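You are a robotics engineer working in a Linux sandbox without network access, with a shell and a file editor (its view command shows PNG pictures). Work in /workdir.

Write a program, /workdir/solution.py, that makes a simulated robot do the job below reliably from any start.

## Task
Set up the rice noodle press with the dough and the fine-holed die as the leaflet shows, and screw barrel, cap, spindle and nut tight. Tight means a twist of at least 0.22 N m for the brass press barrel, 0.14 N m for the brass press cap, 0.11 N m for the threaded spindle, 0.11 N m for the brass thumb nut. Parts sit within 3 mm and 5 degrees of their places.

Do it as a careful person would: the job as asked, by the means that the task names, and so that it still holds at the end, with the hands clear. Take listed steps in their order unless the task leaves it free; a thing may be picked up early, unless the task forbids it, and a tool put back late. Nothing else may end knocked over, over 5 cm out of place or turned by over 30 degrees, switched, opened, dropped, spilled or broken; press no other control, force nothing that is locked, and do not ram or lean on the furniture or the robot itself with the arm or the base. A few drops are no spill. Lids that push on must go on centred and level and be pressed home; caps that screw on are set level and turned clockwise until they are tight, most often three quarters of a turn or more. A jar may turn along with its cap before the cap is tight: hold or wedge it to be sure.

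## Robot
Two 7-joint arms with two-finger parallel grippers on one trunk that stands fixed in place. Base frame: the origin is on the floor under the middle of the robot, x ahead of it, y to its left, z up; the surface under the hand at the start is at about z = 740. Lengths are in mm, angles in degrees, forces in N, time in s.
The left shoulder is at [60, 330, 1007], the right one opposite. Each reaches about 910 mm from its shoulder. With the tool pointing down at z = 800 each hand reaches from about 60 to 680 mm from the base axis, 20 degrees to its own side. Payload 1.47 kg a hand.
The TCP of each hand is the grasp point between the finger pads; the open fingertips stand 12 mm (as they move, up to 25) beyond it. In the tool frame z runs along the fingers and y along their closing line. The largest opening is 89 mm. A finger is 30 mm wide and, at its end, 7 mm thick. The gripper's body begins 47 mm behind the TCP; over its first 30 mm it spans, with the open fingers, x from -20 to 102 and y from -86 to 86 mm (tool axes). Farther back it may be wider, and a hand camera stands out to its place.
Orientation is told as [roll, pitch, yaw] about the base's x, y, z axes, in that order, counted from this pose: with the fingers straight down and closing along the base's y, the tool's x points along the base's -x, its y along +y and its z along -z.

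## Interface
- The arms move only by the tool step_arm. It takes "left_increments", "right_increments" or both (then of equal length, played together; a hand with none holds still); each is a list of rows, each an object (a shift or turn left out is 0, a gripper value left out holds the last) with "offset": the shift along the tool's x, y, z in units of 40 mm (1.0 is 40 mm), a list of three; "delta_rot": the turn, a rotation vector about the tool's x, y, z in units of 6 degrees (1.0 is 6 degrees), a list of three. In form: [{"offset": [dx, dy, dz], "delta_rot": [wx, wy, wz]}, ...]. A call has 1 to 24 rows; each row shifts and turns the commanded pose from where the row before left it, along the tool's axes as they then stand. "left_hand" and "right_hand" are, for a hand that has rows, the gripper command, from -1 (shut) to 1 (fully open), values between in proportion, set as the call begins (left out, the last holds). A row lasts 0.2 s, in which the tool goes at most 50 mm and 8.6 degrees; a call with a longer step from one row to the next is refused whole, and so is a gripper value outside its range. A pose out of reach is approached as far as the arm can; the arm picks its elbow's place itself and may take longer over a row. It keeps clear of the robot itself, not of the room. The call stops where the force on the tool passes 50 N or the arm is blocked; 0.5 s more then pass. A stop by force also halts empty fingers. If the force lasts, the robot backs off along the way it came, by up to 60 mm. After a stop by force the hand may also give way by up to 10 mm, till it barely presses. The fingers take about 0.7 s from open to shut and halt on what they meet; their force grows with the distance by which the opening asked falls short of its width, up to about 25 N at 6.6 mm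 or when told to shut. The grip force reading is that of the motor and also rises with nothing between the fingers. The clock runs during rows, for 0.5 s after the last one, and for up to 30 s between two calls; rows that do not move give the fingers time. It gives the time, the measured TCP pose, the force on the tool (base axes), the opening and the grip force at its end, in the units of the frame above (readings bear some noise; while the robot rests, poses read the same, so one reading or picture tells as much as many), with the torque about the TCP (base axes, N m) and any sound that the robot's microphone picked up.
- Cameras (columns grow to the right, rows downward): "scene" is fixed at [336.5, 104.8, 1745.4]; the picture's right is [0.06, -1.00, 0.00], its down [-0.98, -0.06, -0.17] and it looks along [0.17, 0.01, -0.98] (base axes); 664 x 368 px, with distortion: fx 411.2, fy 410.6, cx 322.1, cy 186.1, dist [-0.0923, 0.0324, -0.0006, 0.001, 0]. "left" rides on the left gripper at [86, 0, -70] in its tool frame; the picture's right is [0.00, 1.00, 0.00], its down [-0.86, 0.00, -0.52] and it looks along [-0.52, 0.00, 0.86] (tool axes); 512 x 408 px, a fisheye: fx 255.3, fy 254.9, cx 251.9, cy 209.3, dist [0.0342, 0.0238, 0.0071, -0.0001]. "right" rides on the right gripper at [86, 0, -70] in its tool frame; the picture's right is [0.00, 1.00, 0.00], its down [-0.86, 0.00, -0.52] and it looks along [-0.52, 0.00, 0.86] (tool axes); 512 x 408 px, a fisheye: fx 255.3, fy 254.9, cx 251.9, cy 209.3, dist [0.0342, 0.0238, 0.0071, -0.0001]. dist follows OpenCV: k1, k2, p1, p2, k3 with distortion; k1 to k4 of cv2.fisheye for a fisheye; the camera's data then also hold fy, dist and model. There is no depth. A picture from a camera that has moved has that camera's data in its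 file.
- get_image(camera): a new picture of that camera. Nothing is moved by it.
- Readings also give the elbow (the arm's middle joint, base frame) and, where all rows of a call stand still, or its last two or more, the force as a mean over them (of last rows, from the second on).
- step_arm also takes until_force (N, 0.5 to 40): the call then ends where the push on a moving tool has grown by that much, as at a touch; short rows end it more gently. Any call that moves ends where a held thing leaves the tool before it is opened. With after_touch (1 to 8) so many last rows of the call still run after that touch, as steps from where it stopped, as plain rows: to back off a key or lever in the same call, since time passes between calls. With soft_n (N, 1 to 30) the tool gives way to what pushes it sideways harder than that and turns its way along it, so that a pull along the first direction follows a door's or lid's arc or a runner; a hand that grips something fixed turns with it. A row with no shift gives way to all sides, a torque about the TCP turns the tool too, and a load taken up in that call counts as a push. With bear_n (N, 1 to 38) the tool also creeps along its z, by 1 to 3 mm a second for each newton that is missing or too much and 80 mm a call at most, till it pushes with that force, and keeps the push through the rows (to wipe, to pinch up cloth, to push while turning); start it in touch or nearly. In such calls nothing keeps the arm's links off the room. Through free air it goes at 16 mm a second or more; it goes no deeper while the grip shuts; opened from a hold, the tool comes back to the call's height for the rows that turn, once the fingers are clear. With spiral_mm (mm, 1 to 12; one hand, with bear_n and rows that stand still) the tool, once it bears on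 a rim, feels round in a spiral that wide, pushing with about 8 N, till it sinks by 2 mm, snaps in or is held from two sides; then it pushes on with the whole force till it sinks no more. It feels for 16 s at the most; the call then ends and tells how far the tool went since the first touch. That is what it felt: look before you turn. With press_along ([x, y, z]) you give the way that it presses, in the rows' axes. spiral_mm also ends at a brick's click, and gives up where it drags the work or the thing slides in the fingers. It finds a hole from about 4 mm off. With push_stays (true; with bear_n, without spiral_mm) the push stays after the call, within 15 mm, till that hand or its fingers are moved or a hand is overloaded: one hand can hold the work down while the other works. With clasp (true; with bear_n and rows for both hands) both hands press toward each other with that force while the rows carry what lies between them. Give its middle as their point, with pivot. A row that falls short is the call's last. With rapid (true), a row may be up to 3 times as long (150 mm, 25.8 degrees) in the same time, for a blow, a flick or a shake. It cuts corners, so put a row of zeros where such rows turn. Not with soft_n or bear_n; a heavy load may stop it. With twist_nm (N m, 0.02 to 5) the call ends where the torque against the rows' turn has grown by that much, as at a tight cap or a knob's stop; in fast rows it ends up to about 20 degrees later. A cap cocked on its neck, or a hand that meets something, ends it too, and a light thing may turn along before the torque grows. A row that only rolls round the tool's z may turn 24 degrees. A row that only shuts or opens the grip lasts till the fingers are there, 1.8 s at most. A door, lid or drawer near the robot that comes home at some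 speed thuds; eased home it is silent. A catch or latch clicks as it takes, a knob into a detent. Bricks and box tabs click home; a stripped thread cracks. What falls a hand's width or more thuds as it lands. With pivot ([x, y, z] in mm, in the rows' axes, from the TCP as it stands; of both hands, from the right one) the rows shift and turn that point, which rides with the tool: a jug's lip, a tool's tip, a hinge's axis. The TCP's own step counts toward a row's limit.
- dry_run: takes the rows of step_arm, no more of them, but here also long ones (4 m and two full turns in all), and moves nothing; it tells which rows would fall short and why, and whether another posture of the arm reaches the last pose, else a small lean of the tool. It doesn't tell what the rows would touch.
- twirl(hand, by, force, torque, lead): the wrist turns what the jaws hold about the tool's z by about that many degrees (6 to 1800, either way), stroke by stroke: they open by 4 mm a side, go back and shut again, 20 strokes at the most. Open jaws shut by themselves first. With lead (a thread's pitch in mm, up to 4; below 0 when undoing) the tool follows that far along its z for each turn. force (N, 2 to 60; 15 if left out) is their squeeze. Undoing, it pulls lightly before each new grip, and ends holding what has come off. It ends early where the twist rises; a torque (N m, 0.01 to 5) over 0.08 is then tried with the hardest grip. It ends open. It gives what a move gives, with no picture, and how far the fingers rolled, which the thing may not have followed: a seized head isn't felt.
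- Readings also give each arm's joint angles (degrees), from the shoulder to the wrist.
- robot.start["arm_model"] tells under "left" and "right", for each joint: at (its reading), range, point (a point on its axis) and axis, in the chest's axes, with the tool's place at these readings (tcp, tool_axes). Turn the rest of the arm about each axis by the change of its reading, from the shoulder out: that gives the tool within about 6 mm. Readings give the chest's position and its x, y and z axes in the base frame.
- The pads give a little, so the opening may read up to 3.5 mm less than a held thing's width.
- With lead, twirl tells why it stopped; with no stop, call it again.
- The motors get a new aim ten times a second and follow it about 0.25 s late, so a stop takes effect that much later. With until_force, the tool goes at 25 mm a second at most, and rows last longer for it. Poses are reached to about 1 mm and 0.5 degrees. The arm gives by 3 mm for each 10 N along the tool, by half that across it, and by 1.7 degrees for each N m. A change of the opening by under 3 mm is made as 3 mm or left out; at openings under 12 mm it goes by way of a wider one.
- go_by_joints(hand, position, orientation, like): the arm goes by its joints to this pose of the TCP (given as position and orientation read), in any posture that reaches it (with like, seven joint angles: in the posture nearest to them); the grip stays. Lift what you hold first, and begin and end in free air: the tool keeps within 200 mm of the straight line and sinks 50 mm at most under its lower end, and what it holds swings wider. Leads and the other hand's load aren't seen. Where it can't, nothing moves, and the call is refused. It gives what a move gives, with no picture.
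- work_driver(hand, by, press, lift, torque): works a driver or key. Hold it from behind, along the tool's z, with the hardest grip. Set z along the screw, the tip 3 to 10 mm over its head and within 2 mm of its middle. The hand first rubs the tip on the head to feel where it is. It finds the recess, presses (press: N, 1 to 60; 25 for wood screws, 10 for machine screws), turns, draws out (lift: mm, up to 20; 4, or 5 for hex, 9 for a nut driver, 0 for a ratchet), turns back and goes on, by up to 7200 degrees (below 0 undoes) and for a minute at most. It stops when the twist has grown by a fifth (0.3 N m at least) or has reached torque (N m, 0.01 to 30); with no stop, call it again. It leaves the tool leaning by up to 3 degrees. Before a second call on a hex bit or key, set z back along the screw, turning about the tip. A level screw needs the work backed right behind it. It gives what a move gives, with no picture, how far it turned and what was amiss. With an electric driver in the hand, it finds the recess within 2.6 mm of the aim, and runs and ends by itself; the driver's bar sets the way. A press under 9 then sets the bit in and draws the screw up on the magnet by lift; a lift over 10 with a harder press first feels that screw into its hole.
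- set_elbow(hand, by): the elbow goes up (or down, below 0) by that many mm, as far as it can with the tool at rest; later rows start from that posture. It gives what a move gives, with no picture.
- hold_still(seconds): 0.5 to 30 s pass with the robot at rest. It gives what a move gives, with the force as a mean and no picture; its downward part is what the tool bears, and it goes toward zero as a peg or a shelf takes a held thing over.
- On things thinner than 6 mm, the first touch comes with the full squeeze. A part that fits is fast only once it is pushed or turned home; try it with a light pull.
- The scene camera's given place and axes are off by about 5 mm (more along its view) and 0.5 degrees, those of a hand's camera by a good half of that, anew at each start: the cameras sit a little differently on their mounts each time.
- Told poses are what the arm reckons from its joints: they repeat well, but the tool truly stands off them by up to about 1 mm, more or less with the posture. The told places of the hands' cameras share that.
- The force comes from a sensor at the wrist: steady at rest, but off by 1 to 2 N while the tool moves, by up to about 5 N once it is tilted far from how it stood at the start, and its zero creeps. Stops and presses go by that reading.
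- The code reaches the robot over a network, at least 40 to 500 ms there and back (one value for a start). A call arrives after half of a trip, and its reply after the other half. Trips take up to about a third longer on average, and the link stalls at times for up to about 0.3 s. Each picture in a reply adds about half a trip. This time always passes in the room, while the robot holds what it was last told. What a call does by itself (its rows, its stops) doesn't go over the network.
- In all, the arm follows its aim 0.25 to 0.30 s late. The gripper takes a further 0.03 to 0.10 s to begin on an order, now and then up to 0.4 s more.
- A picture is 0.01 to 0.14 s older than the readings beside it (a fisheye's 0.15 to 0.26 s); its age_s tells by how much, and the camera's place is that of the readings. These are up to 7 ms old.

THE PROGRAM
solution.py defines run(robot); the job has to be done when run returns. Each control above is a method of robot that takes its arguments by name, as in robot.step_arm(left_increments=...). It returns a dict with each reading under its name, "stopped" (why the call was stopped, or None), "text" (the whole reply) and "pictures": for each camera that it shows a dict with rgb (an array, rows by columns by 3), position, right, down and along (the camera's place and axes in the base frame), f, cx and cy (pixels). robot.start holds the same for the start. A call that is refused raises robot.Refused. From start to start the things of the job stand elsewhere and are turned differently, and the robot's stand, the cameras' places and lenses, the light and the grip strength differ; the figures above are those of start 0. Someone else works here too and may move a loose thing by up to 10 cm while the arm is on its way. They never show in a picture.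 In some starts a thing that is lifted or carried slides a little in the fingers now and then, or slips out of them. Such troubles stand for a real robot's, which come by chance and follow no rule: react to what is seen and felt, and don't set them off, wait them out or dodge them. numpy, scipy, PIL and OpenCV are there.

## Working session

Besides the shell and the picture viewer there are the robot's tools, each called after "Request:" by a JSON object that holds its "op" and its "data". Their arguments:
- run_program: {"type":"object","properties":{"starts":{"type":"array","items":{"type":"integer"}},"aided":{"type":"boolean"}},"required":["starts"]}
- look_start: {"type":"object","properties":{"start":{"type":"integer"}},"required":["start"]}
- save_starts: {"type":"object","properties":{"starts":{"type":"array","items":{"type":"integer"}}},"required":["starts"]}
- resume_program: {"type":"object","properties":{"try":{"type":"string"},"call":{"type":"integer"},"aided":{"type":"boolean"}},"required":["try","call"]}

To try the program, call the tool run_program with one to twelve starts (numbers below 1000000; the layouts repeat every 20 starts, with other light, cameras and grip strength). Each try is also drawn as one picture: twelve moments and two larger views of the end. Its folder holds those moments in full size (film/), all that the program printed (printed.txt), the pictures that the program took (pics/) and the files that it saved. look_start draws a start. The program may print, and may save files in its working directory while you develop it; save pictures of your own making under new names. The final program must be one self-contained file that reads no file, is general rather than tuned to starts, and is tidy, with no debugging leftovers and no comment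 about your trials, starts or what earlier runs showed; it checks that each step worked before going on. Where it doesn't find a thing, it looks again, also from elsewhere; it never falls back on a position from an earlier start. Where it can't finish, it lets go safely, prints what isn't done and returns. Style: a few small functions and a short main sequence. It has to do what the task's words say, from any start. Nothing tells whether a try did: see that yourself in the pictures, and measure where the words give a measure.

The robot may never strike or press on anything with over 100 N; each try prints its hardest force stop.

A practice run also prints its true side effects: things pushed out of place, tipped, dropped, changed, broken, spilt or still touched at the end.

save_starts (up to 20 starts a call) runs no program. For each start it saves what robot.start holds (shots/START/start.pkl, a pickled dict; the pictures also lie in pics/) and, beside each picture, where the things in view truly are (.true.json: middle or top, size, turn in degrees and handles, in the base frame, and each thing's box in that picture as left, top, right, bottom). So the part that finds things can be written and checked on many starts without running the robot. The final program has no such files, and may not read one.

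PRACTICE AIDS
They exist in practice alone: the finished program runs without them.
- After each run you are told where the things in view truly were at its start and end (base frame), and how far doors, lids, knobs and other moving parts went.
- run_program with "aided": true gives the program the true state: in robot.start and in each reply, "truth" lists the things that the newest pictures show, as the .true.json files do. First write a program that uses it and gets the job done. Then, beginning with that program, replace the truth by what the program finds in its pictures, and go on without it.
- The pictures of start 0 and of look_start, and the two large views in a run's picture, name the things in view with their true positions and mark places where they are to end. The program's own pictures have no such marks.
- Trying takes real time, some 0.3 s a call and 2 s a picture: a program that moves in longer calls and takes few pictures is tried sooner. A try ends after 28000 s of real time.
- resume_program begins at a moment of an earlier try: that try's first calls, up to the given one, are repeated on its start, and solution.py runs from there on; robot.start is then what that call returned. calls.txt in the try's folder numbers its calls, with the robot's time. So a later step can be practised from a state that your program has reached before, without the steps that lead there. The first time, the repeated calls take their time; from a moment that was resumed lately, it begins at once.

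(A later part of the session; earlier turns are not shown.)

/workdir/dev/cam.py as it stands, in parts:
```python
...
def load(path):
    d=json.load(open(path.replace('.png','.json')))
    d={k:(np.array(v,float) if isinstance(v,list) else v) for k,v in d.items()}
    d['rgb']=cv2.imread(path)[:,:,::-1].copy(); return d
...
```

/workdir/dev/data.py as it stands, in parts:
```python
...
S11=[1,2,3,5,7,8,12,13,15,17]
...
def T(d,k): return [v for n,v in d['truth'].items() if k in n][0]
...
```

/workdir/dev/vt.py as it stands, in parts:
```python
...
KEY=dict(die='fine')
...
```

```bash
cd /workdir; cat dev/wrap.py; cat dev/lg.sh; cat dev/data.py; cat dev/vt.py
```

```text
# ---- development logging
import pickle, sys, time, traceback
np.set_printoptions(precision=1, suppress=True, linewidth=250)
_run = run
def _stack():
    f, names, part = sys._getframe(2), [], ''
    while f and f.f_code.co_name != 'run':
        n = f.f_code.co_name
        if n not in ('persist', '<genexpr>', 'step', 'call', '_look', 'cross', 'install'): names.append(n)
        if n in ('install', 'make_handy'): part = f.f_locals['name']
        f = f.f_back
    return part + ':' + '>'.join(names[::-1])
class _Spy:
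    def __init__(s, robot):
        s.r, s.start, s.Refused = robot, robot.start, robot.Refused
        s.log = open('log.txt', 'w'); s.truth = {}; s.D = []; s.n = 0; s.note(robot.start); s.t = 0
    def note(s, rep):
        t = rep.get('truth')
        if t:
            for x in (t.get('things', t) if isinstance(t, dict) else t): s.truth[x['name']] = x
    def __getattr__(s, name):
        def call(**kw):
            rep = getattr(s.r, name)(**kw); s.n += 1; s.note(rep)
            if name != 'get_image':
                h = kw.get('hand') or ('left' if 'left_increments' in kw else 'right'); s.t = rep['time']
                extra = [l for l in rep['text'].split('\n') if not l.startswith(('left_', 'right_', 'chest', 'time', 'left joints', 'right joints', 'taken'))]
                print(s.n, s.t, _stack(), h[0], rep[h + '_position'], rep[h + '_orientation'], 'F', rep[h + '_contact_force'], 'T', rep[h + '_ft_torque'], 'w', rep[h + '_grip_width'], rep[h + '_gripper_force'],
                      'j', [round(j) for j in rep[h + '_joint angles']][::2], *['!! ' + e[:170] for e in extra], file=s.log, flush=True)
            return rep
        return call
def run(robot):
    spy = _Spy(robot); look = Arm.look; benches = []
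    init = Bench.__init__
    def _init(self, r): benches.append(self); init(self, r)
    Bench.__init__ = _init
    def _look(self):
        v = look(self); tag = _stack(); k = {'die': 'fine'}.get(tag.split(':')[0], tag.split(':')[0]); b = benches[0]
        spy.D.append(dict(tag=tag, n=spy.n, hand=self.hand, pic={**v.picture, 'rgb': cv2.imencode('.png', v.picture['rgb'])[1]}, tcp=self.at + TABLE, R=self.axes, w=self.width, mount=self.mount, truth=dict(spy.truth),
                          press=b.press, fitted=list(b.fitted), loose={k: tuple(p) for k, p in b.loose.items()}))
        out = []
        for n, t in spy.truth.items():
            if k and k in n: out += ['TRUE', t['centre'], 'bottom', t['foot_top_z'][0] - 740, 'tilt', t['tilt'], 'yaw', t['yaw'], 'rel', (np.array(t['centre']) - TABLE - self.at) @ self.axes]
            if 'press stand' in n:
                a = np.radians(t['yaw'] + 90); out += ['ring', np.array(t['centre'][:2]) - 4.5 * np.array([np.cos(a), np.sin(a)]), t['yaw'], 'known', b.press]
        print(spy.n, 'LOOK', len(spy.D) - 1, tag, *out, file=spy.log, flush=True)
        return v
    Arm.look = _look
    def _trouble(self, text):
        Exception.__init__(self, text); print('TROUBLE', spy.n, spy.t, _stack(), text[:90]); print('TROUBLE', _stack(), text, file=spy.log, flush=True)
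    Trouble.__init__ = _trouble
    try:
        _run(spy)
    finally:
        pickle.dump(spy.D, open('data.pkl', 'wb')); pickle.dump(benches[0].clutter, open('clutter.pkl', 'wb')); print('calls', spy.n, 'time', spy.t, 'cpu', round(time.process_time()))
#!/bin/bash
# lg.sh run start pattern
grep -E "$3" /workdir/runs/$(printf %03d $1)_start$2/log.txt | sed -E 's/stopped in row ([0-9]+) \((left|right) hand\): /r\1 /; s/the force on the tool changed.*/touch/; s/; the commanded.*//; s/, /,/g; s/ j \[.*,(-?[0-9]+)\]/ j7 \1/; s/ +/ /g' | cut -c1-${4:-200}
import pickle,glob,numpy as np,cv2
S11=[1,2,3,5,7,8,12,13,15,17]
def run(s,n=11):
    D=pickle.load(open(f'/workdir/runs/{int(n):03d}_start{s}/data.pkl','rb'))
    for d in D:
        if d['pic']['rgb'].ndim<3: d['pic']['rgb']=cv2.imdecode(d['pic']['rgb'],1)
    return D
def starts(n): return sorted(int(p.split('start')[-1].split('/')[0]) for p in glob.glob(f'/workdir/runs/{int(n):03d}_start*/data.pkl'))
def T(d,k): return [v for n,v in d['truth'].items() if k in n][0]
def ring(d):
    t=T(d,'press stand'); a=np.radians(t['yaw']+90)
    return np.array(t['centre'][:2])-4.5*np.array([np.cos(a),np.sin(a)])
def sheet(ims,cols,out='/workdir/tmp/a.png',labels=None,sc=1,rot=True):
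    o=[]
    for i,im in enumerate(ims):
        im=np.ascontiguousarray(im[::-1,::-1] if rot else im)
        if im.dtype!=np.uint8: im=np.clip(im*255.,0,255).astype(np.uint8)
        if im.ndim==2: im=np.dstack([im]*3)
        im=cv2.resize(im,None,fx=sc,fy=sc,interpolation=cv2.INTER_CUBIC if sc>=1 else cv2.INTER_AREA)
        if labels: cv2.putText(im,str(labels[i]),(3,14),0,.5,(0,255,255),1)
        o.append(im)
    H=max(i.shape[0] for i in o);W=max(i.shape[1] for i in o)
    o=[cv2.copyMakeBorder(i,0,H-i.shape[0],0,W-i.shape[1],0) for i in o]
    while len(o)%cols: o.append(o[0]*0)
    cv2.imwrite(out,np.vstack([np.hstack(o[j:j+cols]) for j in range(0,len(o),cols)])[:,:,::-1])
import sys; sys.path.insert(0,'/workdir/dev')
from data import *
from data import run as load
from main import *
import pickle,time
np.set_printoptions(precision=2,suppress=True,linewidth=200)
def V(d,m=None): return View(d['pic'],Pose(d['tcp']-TABLE,d['R']),d.get('w',88.7),d.get('mount',STILL) if m is None else m)
def draw(v,items,sc=3,half=90,c=None):
    im=v.picture['rgb'].copy(); im[v.seen==0]=im[v.seen==0]*.7+np.array([0,0,70])
    if c is None: c=v.pixels(items[0].mean(0)[None])[0]
    x0,y0=int(c.real)-half,int(c.imag)-half
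    M=np.array([[sc,0,-x0*sc],[0,sc,-y0*sc]],float); o=cv2.warpAffine(im,M,(int(2*half*sc),)*2,flags=cv2.INTER_CUBIC)
    for P,col in zip(items,[(0,255,255),(255,0,255),(0,255,0)]*5):
        for p in v.pixels(P): cv2.circle(o,(int(round((p.real-x0)*sc)),int(round((p.imag-y0)*sc))),1,col,-1)
    return o
def pts(v,sh,p): return p.at+outline(sh,(v.eye-p.at)@p.axes)[:,:3]@p.axes.T
KEY=dict(die='fine')
def true_pose(d,k):
    t=T(d,KEY.get(k,k)); p=np.r_[t['centre'][:2],t['foot_top_z'][0]-740.]; A=LEVEL
    if k=='crank': A=turn(t['yaw']*UP); p-=34.5*A[:,0]
    return Pose(p,A)
class FakeRobot:
    def __init__(s,k): s.start=pickle.load(open(f'/workdir/shots/{k%20}/start.pkl','rb'))
```

```bash
cd /workdir; cat runs/012_start10/printed.txt; cat runs/012_start16/printed.txt; cat runs/012_start4/printed.txt; dev/lg.sh 12 10 'nut:' 230 | head -50
```

```text
TROUBLE 136 217.7 barrel:set_in the barrel does not go in
TROUBLE 478 784.4 crank:slip_on_square the crank does not go over the square
TROUBLE 526 884.8 crank:set_in the crank does not go in
calls 679 time 1165.9 cpu 19
TROUBLE 347 483.0 crank:line_up the press is not under the hand
TROUBLE 377 525.2 crank:line_up the press is not under the hand
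TROUBLE 409 571.4 crank:line_up the press is not under the hand
TROUBLE 442 625.5 crank:line_up the press is not under the hand
TROUBLE 474 670.5 crank:line_up the press is not under the hand
Not fitted: crank, nut (the press is not under the hand).
calls 493 time 699.3 cpu 23
TROUBLE 111 191.5 barrel:set_in the barrel does not go in
TROUBLE 114 200.3 barrel:put_down>carry>travel stopped in row 4 (left hand): the held thing left the tool; the commanded pose is now the 
TROUBLE 117 204.8 barrel:pick>hover>travel stopped in row 3 (left hand): the force on the tool passed its limit at 50 N (the readings
TROUBLE 120 210.5 barrel:pick>hover>travel stopped in row 3 (left hand): the force on the tool passed its limit at 50 N (the readings
TROUBLE 172 294.6 barrel:pick>hover>find_part the barrel is nowhere to be seen
TROUBLE 214 374.8 barrel:pick>hover>find_part the barrel is nowhere to be seen
Not fitted: barrel, dough, piston, cap, spindle, crank, nut (the barrel is nowhere to be seen).
calls 216 time 380.0 cpu 16
58 92.2 nut:make_handy>pick>hover>travel>move r [745.9,-50.5,924.3] [0.3,12.0,165.4] F [-0.1,0.4,0.0] T [-0.07,-0.01,0.0] w 43.2 0.1 j7 36
59 94.0 nut:make_handy>pick>hover>travel>move r [745.9,-50.0,795.2] [-0.3,12.2,164.8] F [-0.1,0.5,0.5] T [-0.06,-0.01,-0.01] w 43.2 0.1 j7 36
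60 95.0 nut:make_handy>pick>hover>look r [745.7,-50.5,794.6] [-0.2,12.1,164.8] F [-0.1,0.3,0.2] T [-0.04,-0.01,-0.01] w 43.2 0.0 j7 36
61 LOOK 18 nut:make_handy>pick>hover ring [633.5 -25. ] -90.0 known [634.1 -24.9 0. ] TRUE [751.0,-52.0,747.0] bottom 0.0 tilt 0 yaw -99.0 rel [-4.6 0.2 47.7]
62 96.5 nut:make_handy>pick>settle>move r [745.7,-50.5,794.6] [-0.2,12.1,164.8] F [-0.2,0.3,0.2] T [-0.04,-0.03,-0.01] w 43.2 0.0 j7 36
63 98.4 nut:make_handy>pick>move r [746.2,-51.3,770.5] [0.1,11.5,164.9] F [-0.1,0.3,0.3] T [-0.05,0.0,0.0] w 43.2 0.1 j7 36
64 99.4 nut:make_handy>pick>look r [746.4,-51.1,770.2] [0.1,11.5,164.9] F [-0.1,0.5,0.3] T [-0.07,-0.01,-0.01] w 43.2 0.1 j7 36
65 LOOK 19 nut:make_handy>pick ring [633.5 -25. ] -90.0 known [634.1 -24.9 0. ] TRUE [751.0,-52.0,747.0] bottom 0.0 tilt 0 yaw -99.0 rel [-0. -0.4 23.7]
66 100.8 nut:make_handy>pick>settle>move r [745.4,-50.8,770.0] [0.3,12.0,165.4] F [-0.1,0.4,0.1] T [-0.04,-0.01,-0.01] w 43.2 0.1 j7 36
67 102.0 nut:make_handy>pick>settle r [745.8,-49.9,770.2] [-0.3,12.1,165.3] F [-0.2,0.3,0.0] T [-0.04,-0.03,0.0] w 43.2 0.1 j7 36
68 103.2 nut:make_handy>pick>settle r [746.5,-50.8,771.1] [-0.2,12.1,164.8] F [0.0,0.4,0.0] T [-0.06,0.0,-0.01] w 43.2 0.1 j7 36
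69 104.4 nut:make_handy>pick>settle r [745.9,-50.2,770.3] [0.3,12.0,164.9] F [-0.1,0.2,0.2] T [-0.02,-0.02,0.0] w 43.2 0.0 j7 37
70 106.3 nut:make_handy>pick>grip r [745.9,-50.2,770.3] [0.3,12.0,164.9] F [-0.2,0.2,0.2] T [-0.03,-0.02,-0.01] w 24.8 28.6 j7 37
71 108.5 nut:make_handy>move_to_free_spot>put_down>carry>travel>move r [743.4,-51.7,936.3] [0.2,12.1,164.9] F [-0.4,0.4,0.0] T [-0.05,-0.04,0.01] w 24.8 27.7 j7 36
72 110.7 nut:make_handy>move_to_free_spot>put_down>carry>travel>move r [517.1,53.7,936.0] [-0.1,12.0,-164.8] F [-0.2,0.1,-0.3] T [-0.02,-0.04,-0.01] w 24.8 28.2 j7 26
73 112.6 nut:make_handy>move_to_free_spot>put_down>carry>travel>move r [517.7,55.5,810.3] [-0.2,12.0,-165.3] F [-0.4,0.5,-0.5] T [-0.07,-0.06,-0.01] w 24.8 27.7 j7 26
74 113.5 nut:make_handy>move_to_free_spot>put_down>settle>move r [516.8,54.2,805.6] [0.2,11.6,-164.7] F [-0.2,0.5,-0.2] T [-0.07,-0.03,-0.01] w 24.8 28.2 j7 25
75 114.8 nut:make_handy>move_to_free_spot>put_down>settle r [516.6,54.1,805.6] [0.2,12.3,-164.8] F [-0.3,0.4,-0.4] T [-0.06,-0.04,-0.01] w 24.8 27.6 j7 26
76 116.0 nut:make_handy>move_to_free_spot>put_down>settle r [517.3,55.1,805.2] [-0.2,12.0,-165.3] F [-0.6,0.4,-0.4] T [-0.06,-0.08,-0.01] w 24.8 27.7 j7 26
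77 117.2 nut:make_handy>move_to_free_spot>put_down>settle r [517.0,54.1,805.2] [-0.2,12.0,-165.3] F [-0.4,0.4,-0.4] T [-0.05,-0.06,-0.01] w 24.8 27.9 j7 26
78 118.4 nut:make_handy>move_to_free_spot>put_down>settle r [517.4,55.0,804.9] [0.2,12.3,-164.8] F [-0.3,0.5,-0.3] T [-0.07,-0.03,-0.02] w 24.8 28.1 j7 26
79 119.6 nut:make_handy>move_to_free_spot>put_down>settle r [516.6,54.9,805.8] [0.2,11.6,-164.7] F [-0.3,0.3,-0.3] T [-0.04,-0.04,-0.01] w 24.8 28.2 j7 25
80 123.2 nut:make_handy>move_to_free_spot>put_down>lower>move r [517.5,55.5,770.0] [0.1,11.8,-164.8] F [-0.2,0.4,0.3] T [-0.05,-0.04,-0.01] w 24.8 27.9 j7 25 !! r13 touch
81 124.4 nut:make_handy>move_to_free_spot>put_down>grip r [516.6,54.3,770.0] [0.2,11.7,-164.8] F [-0.4,0.6,0.3] T [-0.09,-0.05,-0.01] w 42.8 0.1 j7 25
578 982.8 nut:pick>hover>travel>move r [526.6,52.9,1085.4] [-0.1,0.0,-53.4] F [-0.4,0.0,0.0] T [0.01,-0.06,0.01] w 42.8 0.1 j7 -105
579 983.8 nut:pick>hover>travel>move r [523.2,56.3,1085.1] [-0.2,0.1,-45.2] F [-0.4,0.0,0.2] T [0.01,-0.06,0.01] w 42.8 0.1 j7 -113
580 986.6 nut:pick>hover>travel>move r [522.6,55.7,794.2] [0.2,-0.1,-45.2] F [-0.1,0.3,0.4] T [-0.04,-0.01,0.01] w 42.8 0.0 j7 -124
581 987.6 nut:pick>hover>look r [522.7,55.6,794.6] [0.3,-0.1,-45.1] F [-0.3,0.2,0.4] T [-0.02,-0.03,0.01] w 42.8 0.1 j7 -124
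582 LOOK 63 nut:pick>hover ring [626.5 -16.8] -93.0 known [627.3 -16.8 0. ] TRUE [527.0,0.0,747.0] bottom 0.0 tilt 0 yaw -70.0 rel [-42.3 -36.4 47.5]
583 990.4 nut:pick>hover>find_part>fresh_views>look_round>travel>park>move r [523.7,56.5,1084.5] [0.2,-0.2,-45.2] F [-0.4,0.2,-0.1] T [0.01,-0.05,0.01] w 42.8 0.0 j7 -113
584 994.1 nut:pick>hover>find_part>fresh_views>look_round>travel>park>move r [401.6,-450.7,1091.0] [-0.1,0.2,-107.6] F [-0.4,0.2,0.2] T [-0.02,-0.06,0.01] w 42.8 0.0 j7 -110
585 999.7 nut:pick>hover>find_part>fresh_views>look_round>travel>move l [555.2,217.0,1085.8] [0.2,-0.3,65.7] F [-0.3,0.3,0.6] T [-0.05,-0.04,-0.01] w 88.8 0.1 j7 -102
586 1001.9 nut:pick>hover>find_part>fresh_views>look_round>travel>move l [600.5,149.6,1083.5] [0.1,0.3,8.1] F [-0.3,-0.1,0.5] T [0.01,-0.04,0.0] w 88.8 0.0 j7 -153
587 1002.9 nut:pick>hover>find_part>fresh_views>look_round>look l [599.9,150.0,1083.6] [0.1,0.2,8.2] F [-0.4,0.0,0.5] T [-0.01,-0.05,0.0] w 88.8 0.1 j7 -153
588 LOOK 64 nut:pick>hover>find_part>fresh_views>look_round ring [626.5 -16.8] -93.0 known [627.3 -16.8 0. ] TRUE [527.0,0.0,747.0] bottom 0.0 tilt 0 yaw -70.0 rel [ 92.4 -138.7 336.7]
589 1005.3 nut:pick>hover>find_part>fresh_views>look_round>travel>move l [429.9,150.6,1084.7] [0.0,-0.3,3.5] F [-0.4,0.1,0.3] T [-0.02,-0.07,-0.01] w 88.8 0.2 j7 -152
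590 1006.3 nut:pick>hover>find_part>fresh_views>look_round>look l [430.4,150.6,1084.6] [0.0,-0.3,3.5] F [-0.2,-0.1,0.5] T [-0.01,-0.02,0.0] w 88.8 0.0 j7 -152
591 LOOK 65 nut:pick>hover>find_part>fresh_views>look_round ring [626.5 -16.8] -93.0 known [627.3 -16.8 0. ] TRUE [527.0,0.0,747.0] bottom 0.0 tilt 0 yaw -70.0 rel [ -85.5 -156.2 338.1]
592 1009.6 nut:pick>hover>find_part>fresh_views>look_round>travel>park>move l [399.3,449.6,1090.3] [0.2,0.1,80.7] F [-0.5,0.2,0.4] T [-0.03,-0.06,0.0] w 88.8 0.0 j7 -113
593 1012.5 nut:pick>hover>find_part>fresh_views>look_round>travel>move r [601.6,-150.5,1083.5] [-0.1,-0.1,-30.4] F [-0.6,0.1,0.3] T [0.02,-0.07,0.01] w 88.8 0.1 j7 -114
594 1013.5 nut:pick>hover>find_part>fresh_views>look_round>look r [601.5,-150.7,1083.8] [-0.1,-0.2,-30.5] F [-0.4,-0.1,0.0] T [0.03,-0.05,0.01] w 88.8 0.2 j7 -114
595 LOOK 66 nut:pick>hover>find_part>fresh_views>look_round ring [626.5 -16.8] -93.0 known [627.3 -16.8 0. ] TRUE [527.0,0.0,747.0] bottom 0.0 tilt 0 yaw -70.0 rel [141.9 92.6 336.1]
596 1015.9 nut:pick>hover>find_part>fresh_views>look_round>travel>move r [429.3,-150.9,1085.8] [-0.1,-0.1,13.1] F [-0.4,0.1,0.3] T [-0.02,-0.04,0.01] w 88.8 0.0 j7 -143
597 1016.9 nut:pick>hover>find_part>fresh_views>look_round>look r [430.2,-150.5,1085.8] [-0.1,0.1,12.9] F [-0.3,0.0,0.2] T [0.01,-0.04,0.01] w 88.8 0.0 j7 -143
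598 LOOK 67 nut:pick>hover>find_part>fresh_views>look_round ring [626.5 -16.8] -93.0 known [627.3 -16.8 0. ] TRUE [527.0,0.0,747.0] bottom 0.0 tilt 0 yaw -70.0 rel [-128.5 125.7 338.4]
599 1019.4 nut:pick>hover>travel>move r [525.7,0.3,1085.2] [0.0,0.1,0.3] F [-0.5,0.1,0.3] T [0.02,-0.07,0.01] w 42.8 0.1 j7 -128
600 1022.0 nut:pick>hover>travel>move r [527.1,-0.6,794.0] [0.0,0.2,-0.2] F [-0.7,0.0,0.3] T [0.04,-0.08,0.01] w 42.8 0.2 j7 -118
601 1023.0 nut:pick>hover>look r [527.2,-1.0,794.3] [0.0,0.1,-0.2] F [-0.4,-0.1,0.2] T [0.03,-0.06,0.01] w 42.8 0.1 j7 -118
602 LOOK 68 nut:pick>hover ring [626.5 -16.8] -93.0 known [627.3 -16.8 0. ] TRUE [527.0,0.0,747.0] bottom 0.0 tilt 0 yaw -70.0 rel [ 0.1 1. 47.3]
603 1024.4 nut:pick>settle>move r [527.7,0.0,794.2] [0.0,0.1,-0.2] F [-0.5,0.0,0.2] T [0.01,-0.07,0.0] w 42.8 0.0 j7 -118
```

```bash
cd /workdir; cat > tmp/s1.py <<'E'
import sys; sys.path.insert(0,'dev')
from vt import *
for s in S11:
    D=load(s,11)
    g={}
    for d in D:
        t=d['tag'].split()
        if t[0] in('gripped','above'):
            k=t[1]
            try: x=T(d,KEY.get(k,k))
            except Exception as e: print(s,d['tag'],'?'); continue
            rel=(np.array(x['centre'])-d['tcp'])@d['R']
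            if t[0]=='gripped': g[k]=(rel,x['tilt'])
            else:
                dl=rel-g[k][0]
                if norm(dl)>1.8 or abs(x['tilt'])>1: print(s,k,dl,g[k][1],x['tilt'])
    print(s,[d['tag'] for d in D][-1])
E
python3 tmp/s1.py; ls runs/011_start12; grep -n -i "barrel" runs/011_start12/printed.txt | head
```

```text
1 end
2 end
3 end
5 end
7 end
8 dough [ 1.11 -0.07 -0.9 ] 0 2
8 end
12 barrel [ 43.79  39.09 119.03] 90 90
12 above barrel
13 end
15 end
17 cap [ -75.69 -152.13  187.03] 0 0
17 above cap
calls.txt
data.pkl
film
film.png
pics
printed.txt
solution.py
5:gripped barrel rel [-49.27  72.42  46.06] tilt 90 [647.0, 88.0, 766.0] [737.0, 795.0] w 0.0 gf 17.9 t 55.9
6:lifted barrel rel [-49.87  72.36 164.31] tilt 90 [647.0, 88.0, 766.0] [737.0, 795.0] w 0.0 gf 18.5 t 58.1
7:above barrel rel [ -5.48 111.51 165.09] tilt 90 [647.0, 88.0, 766.0] [737.0, 795.0] w 0.0 gf 17.4 t 62.6
17:    h=fetch('barrel',52,790,930); bring(h,'barrel',930,909,150); down(b,h,15,4,3); screw2(h,52,2,.22,'barrel'); after(h,950,'barrel')
22:RuntimeError: dropped barrel
```

```bash
cd /workdir; for r in 009_start10 009_start18 010_start10; do echo == $r; grep -E "gripped|lifted|above" runs/$r/printed.txt | cut -c1-110; done; sed -n 1,10p runs/011_start12/printed.txt | cut -c1-150; sed -n 28,45p runs/011_start12/calls.txt | cut -c1-200
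```

```text
== 009_start10
== 009_start18
== 010_start10
gripped fine rel [ 0.31 -0.77 19.21] tilt 0 [345.0, 101.0, 764.0] [762.0, 765.0] w 50.8 gf 21.9 t 33.8
lifted fine rel [ 0.8   0.04 20.2 ] tilt 0 [345.0, 101.0, 865.0] [864.0, 867.0] w 50.8 gf 21.4 t 36.0
above fine rel [ 0.49 -0.21 19.7 ] tilt 0 [567.0, 11.0, 865.0] [863.0, 867.0] w 50.8 gf 21.8 t 39.0
   TRUE fine-holed die [568.0, 10.0, 821.0] yaw 96.0 tilt 0 [820.0, 823.0]
gripped barrel rel [-49.27  72.42  46.06] tilt 90 [647.0, 88.0, 766.0] [737.0, 795.0] w 0.0 gf 17.9 t 55.9
lifted barrel rel [-49.87  72.36 164.31] tilt 90 [647.0, 88.0, 766.0] [737.0, 795.0] w 0.0 gf 18.5 t 58.1
above barrel rel [ -5.48 111.51 165.09] tilt 90 [647.0, 88.0, 766.0] [737.0, 795.0] w 0.0 gf 17.4 t 62.6
Traceback (most recent call last):
28 30.0 s step_arm
29 30.0 s get_image
30 30.9 s step_arm
31 32.0 s step_arm
32 33.8 s step_arm
33 33.9 s get_image
34 34.8 s step_arm
35 36.0 s step_arm
36 36.1 s get_image
37 38.1 s step_arm
38 39.0 s step_arm
39 39.1 s get_image
40 40.1 s step_arm
41 41.8 s step_arm
42 42.8 s step_arm
43 44.1 s step_arm
44 45.3 s step_arm
45 45.4 s get_image
```

```bash
cd /workdir; dev/lg.sh 12 10 '^[0-9]+ ([0-9.]+|LOOK [0-9]+) barrel:' 210 | sed -n 1,45p
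```

```text
110 165.6 barrel:pick>hover>travel>move l [715.3,149.7,925.1] [0.2,-0.2,-74.8] F [0.1,0.1,0.2] T [-0.01,0.0,0.0] w 70.0 0.0 j7 130
111 167.0 barrel:pick>hover>travel>move l [715.7,149.1,867.6] [0.0,0.1,-74.9] F [0.1,-0.4,0.2] T [0.06,-0.01,0.0] w 70.0 0.1 j7 131
112 168.0 barrel:pick>hover>look l [715.9,149.0,867.2] [0.0,0.1,-75.0] F [-0.1,0.1,0.0] T [0.0,-0.02,0.01] w 70.0 0.1 j7 131
113 LOOK 24 barrel:pick>hover ring [633.5 -25. ] -90.0 known [633.3 -26. 0. ] TRUE [716.0,151.0,785.0] bottom 0.0 tilt 0 yaw 60.0 rel [ 1.8 0.6 82.2]
114 169.6 barrel:pick>settle>move l [716.4,149.9,867.2] [0.0,0.1,-74.9] F [-0.2,0.0,-0.3] T [0.01,-0.03,0.01] w 70.0 0.0 j7 131
115 172.6 barrel:pick>move l [716.5,149.1,812.3] [0.0,0.1,-74.9] F [-0.2,-0.2,0.1] T [0.03,-0.03,0.01] w 70.0 0.2 j7 132
116 173.6 barrel:pick>look l [716.5,149.0,812.8] [0.0,0.1,-74.9] F [-0.1,-0.1,0.1] T [0.02,-0.02,0.02] w 70.0 0.2 j7 132
117 LOOK 25 barrel:pick ring [633.5 -25. ] -90.0 known [633.3 -26. 0. ] TRUE [716.0,151.0,785.0] bottom 0.0 tilt 0 yaw 60.0 rel [ 2. 0. 27.8]
118 174.9 barrel:pick>settle>move l [716.3,149.3,811.8] [-0.3,-0.3,-75.4] F [0.0,-0.2,0.1] T [0.03,0.0,0.01] w 70.0 0.1 j7 132
119 176.7 barrel:pick>grip l [716.5,149.3,812.0] [-0.3,-0.3,-75.4] F [-0.3,-0.2,0.0] T [0.1,0.03,0.01] w 51.2 28.2 j7 132
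120 178.8 barrel:line_up>carry>travel>move l [716.0,148.9,976.9] [-0.2,-0.3,-75.4] F [-0.4,-0.3,-3.2] T [0.04,-0.06,0.01] w 51.2 27.6 j7 127
121 180.9 barrel:line_up>carry>travel>move l [633.5,-26.2,976.5] [0.0,-0.1,-78.2] F [-0.1,-0.1,-3.2] T [0.01,-0.02,0.01] w 51.2 28.0 j7 142
122 182.4 barrel:line_up>carry>travel>move l [634.2,-26.2,924.5] [0.1,-0.2,-78.7] F [0.0,-0.3,-2.9] T [0.06,-0.02,0.0] w 51.2 27.7 j7 143
123 183.4 barrel:line_up>look_past>look l [633.6,-26.6,924.1] [0.0,-0.1,-78.7] F [-0.1,-0.2,-3.0] T [0.03,-0.01,0.01] w 51.2 27.8 j7 143
124 LOOK 26 barrel:line_up>look_past ring [633.5 -25. ] -90.0 known [633.3 -26. 0. ] TRUE [634.0,-25.0,886.0] bottom 101.0 tilt 0 yaw 56.0 rel [ 1.6 0.7 38.1]
125 184.8 barrel:line_up>settle>move l [633.6,-26.4,911.7] [0.4,0.2,-76.7] F [1.2,-0.8,0.1] T [0.06,0.03,-0.02] w 51.2 28.0 j7 145
126 186.0 barrel:line_up>settle l [633.7,-26.4,911.7] [0.3,0.2,-76.7] F [-1.3,0.8,3.3] T [0.13,-0.3,0.01] w 51.2 28.0 j7 145
127 187.2 barrel:line_up>settle l [633.7,-26.4,911.7] [0.3,0.2,-76.7] F [-2.0,1.2,4.7] T [0.15,-0.29,0.02] w 51.2 28.2 j7 145
128 188.4 barrel:line_up>settle l [633.7,-26.4,911.6] [0.3,0.2,-76.7] F [-2.3,1.3,5.9] T [0.17,-0.25,0.01] w 51.2 28.3 j7 145
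129 189.6 barrel:line_up>settle l [633.8,-26.2,911.5] [-0.2,-0.4,-76.8] F [-0.2,0.1,6.3] T [0.13,-0.18,-0.03] w 51.2 28.1 j7 145
130 190.8 barrel:line_up>settle l [633.9,-26.2,911.4] [-0.2,-0.3,-76.8] F [-3.2,1.0,8.3] T [0.03,-0.1,0.01] w 51.2 28.1 j7 145
131 192.2 barrel:set_in>lower>move l [633.8,-26.2,911.4] [-0.2,-0.3,-76.8] F [0.9,-0.6,-1.0] T [0.05,-0.06,0.01] w 51.2 27.8 j7 145 !! r3 touch
132 193.5 barrel:set_in>lower>move l [633.9,-26.3,911.4] [-0.3,-0.1,-76.8] F [-0.2,-0.8,-1.6] T [-0.01,-0.05,0.02] w 51.2 27.4 j7 145 !! r3 touch
133 197.2 barrel:set_in l [633.4,-26.2,911.5] [-0.1,-0.4,-76.7] F [2.1,-2.9,-1.8] T [-0.09,0.15,0.02] w 51.2 27.7 j7 145 !! the left tool went since the first touch: [-0.5,0.0,0.1] !! r3 it sank and bears again
134 198.7 barrel:set_in>lower>move l [633.7,-26.2,911.4] [-0.2,-0.6,-76.7] F [-0.6,-1.1,-1.5] T [0.0,-0.05,0.01] w 51.2 28.2 j7 145 !! r3 touch
135 216.3 barrel:set_in l [629.5,-28.7,911.5] [-0.1,0.0,-78.1] F [-2.5,-2.3,0.0] T [0.02,-0.03,-0.02] w 51.2 27.8 j7 143 !! the left tool went since the first touch: [-4.1,-2.4,0.0]
136 217.7 barrel:set_in>lower>move l [629.4,-28.7,911.5] [-0.1,-0.1,-78.0] F [-0.1,-2.7,-1.6] T [0.05,-0.06,0.02] w 51.2 27.5 j7 143 !! r3 touch
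137 219.2 barrel:put_down>carry>travel>move l [631.0,-26.9,976.9] [0.3,0.3,-77.5] F [-0.2,-0.1,-3.3] T [0.02,-0.03,0.0] w 51.2 27.7 j7 142
138 221.2 barrel:put_down>carry>travel>move l [716.8,148.3,976.4] [0.0,-0.1,-75.3] F [-0.3,-0.7,-3.2] T [0.07,-0.03,0.01] w 51.2 28.0 j7 126
139 223.2 barrel:put_down>carry>travel>move l [716.5,150.4,851.8] [0.0,0.0,-74.6] F [0.0,0.1,-3.3] T [-0.01,0.01,0.0] w 51.2 27.5 j7 130
140 224.2 barrel:put_down>settle>move l [715.9,149.0,846.7] [0.0,0.0,-75.2] F [0.2,-0.2,-2.8] T [0.04,0.02,0.0] w 51.2 27.9 j7 129
141 225.4 barrel:put_down>settle l [716.0,149.1,846.9] [0.0,0.0,-75.2] F [0.0,0.0,-3.1] T [0.02,0.0,0.0] w 51.2 27.8 j7 129
142 226.6 barrel:put_down>settle l [717.0,148.6,846.6] [0.0,0.0,-75.2] F [-0.1,-0.1,-3.0] T [0.02,-0.02,0.0] w 51.2 28.0 j7 129
143 227.8 barrel:put_down>settle l [716.4,149.8,848.0] [0.0,0.0,-74.7] F [0.1,0.0,-3.0] T [0.01,0.0,0.01] w 51.2 27.8 j7 130
144 229.0 barrel:put_down>settle l [717.1,149.0,846.7] [-0.1,0.0,-75.2] F [-0.1,-0.1,-3.0] T [0.03,-0.03,0.0] w 51.2 28.1 j7 129
145 230.2 barrel:put_down>settle l [716.2,149.7,846.6] [-0.1,0.0,-75.2] F [-0.1,-0.2,-3.0] T [0.03,-0.01,0.01] w 51.2 27.9 j7 129
146 233.2 barrel:put_down>lower>move l [716.1,148.6,822.7] [-0.1,0.0,-75.2] F [-0.1,-0.2,-1.9] T [0.03,-0.01,0.01] w 51.2 28.1 j7 130 !! r11 touch
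147 234.4 barrel:put_down>grip l [716.2,148.6,822.8] [-0.1,0.0,-75.2] F [0.0,-0.1,0.0] T [0.03,0.0,0.01] w 70.0 0.0 j7 130
148 235.9 barrel:look_round>travel>move l [715.9,149.5,925.8] [0.0,0.0,-75.2] F [-0.3,0.2,0.2] T [-0.02,-0.04,0.0] w 70.0 0.1 j7 127
149 241.6 barrel:look_round>travel>move l [634.6,149.3,971.2] [-0.1,0.0,85.5] F [0.1,0.2,0.0] T [-0.03,0.0,0.0] w 88.8 0.1 j7 -57
150 244.4 barrel:look_round>travel>move l [599.8,148.8,990.2] [0.0,-0.1,2.4] F [0.1,-0.1,0.0] T [0.03,0.02,0.01] w 88.8 0.1 j7 -132
151 245.3 barrel:look_round>look l [600.1,148.7,990.2] [0.0,-0.1,2.6] F [0.0,-0.1,0.0] T [0.02,0.0,0.01] w 88.8 0.1 j7 -132
152 LOOK 27 barrel:look_round ring [626.5 -16.8] -93.0 known [633.7 -26. 0. ] TRUE [716.0,150.0,785.0] bottom 0.0 tilt 0 yaw 60.0 rel [-115.5 -4. 205.4]
153 247.6 barrel:look_round>travel>move l [430.1,150.5,990.1] [-0.2,0.0,-23.3] F [-0.1,-0.2,0.1] T [0.03,0.0,0.0] w 88.8 0.1 j7 -142
154 248.6 barrel:look_round>look l [430.7,150.7,990.6] [-0.3,0.2,-23.2] F [0.1,-0.2,0.1] T [0.03,0.02,0.0] w 88.8 0.0 j7 -142
```

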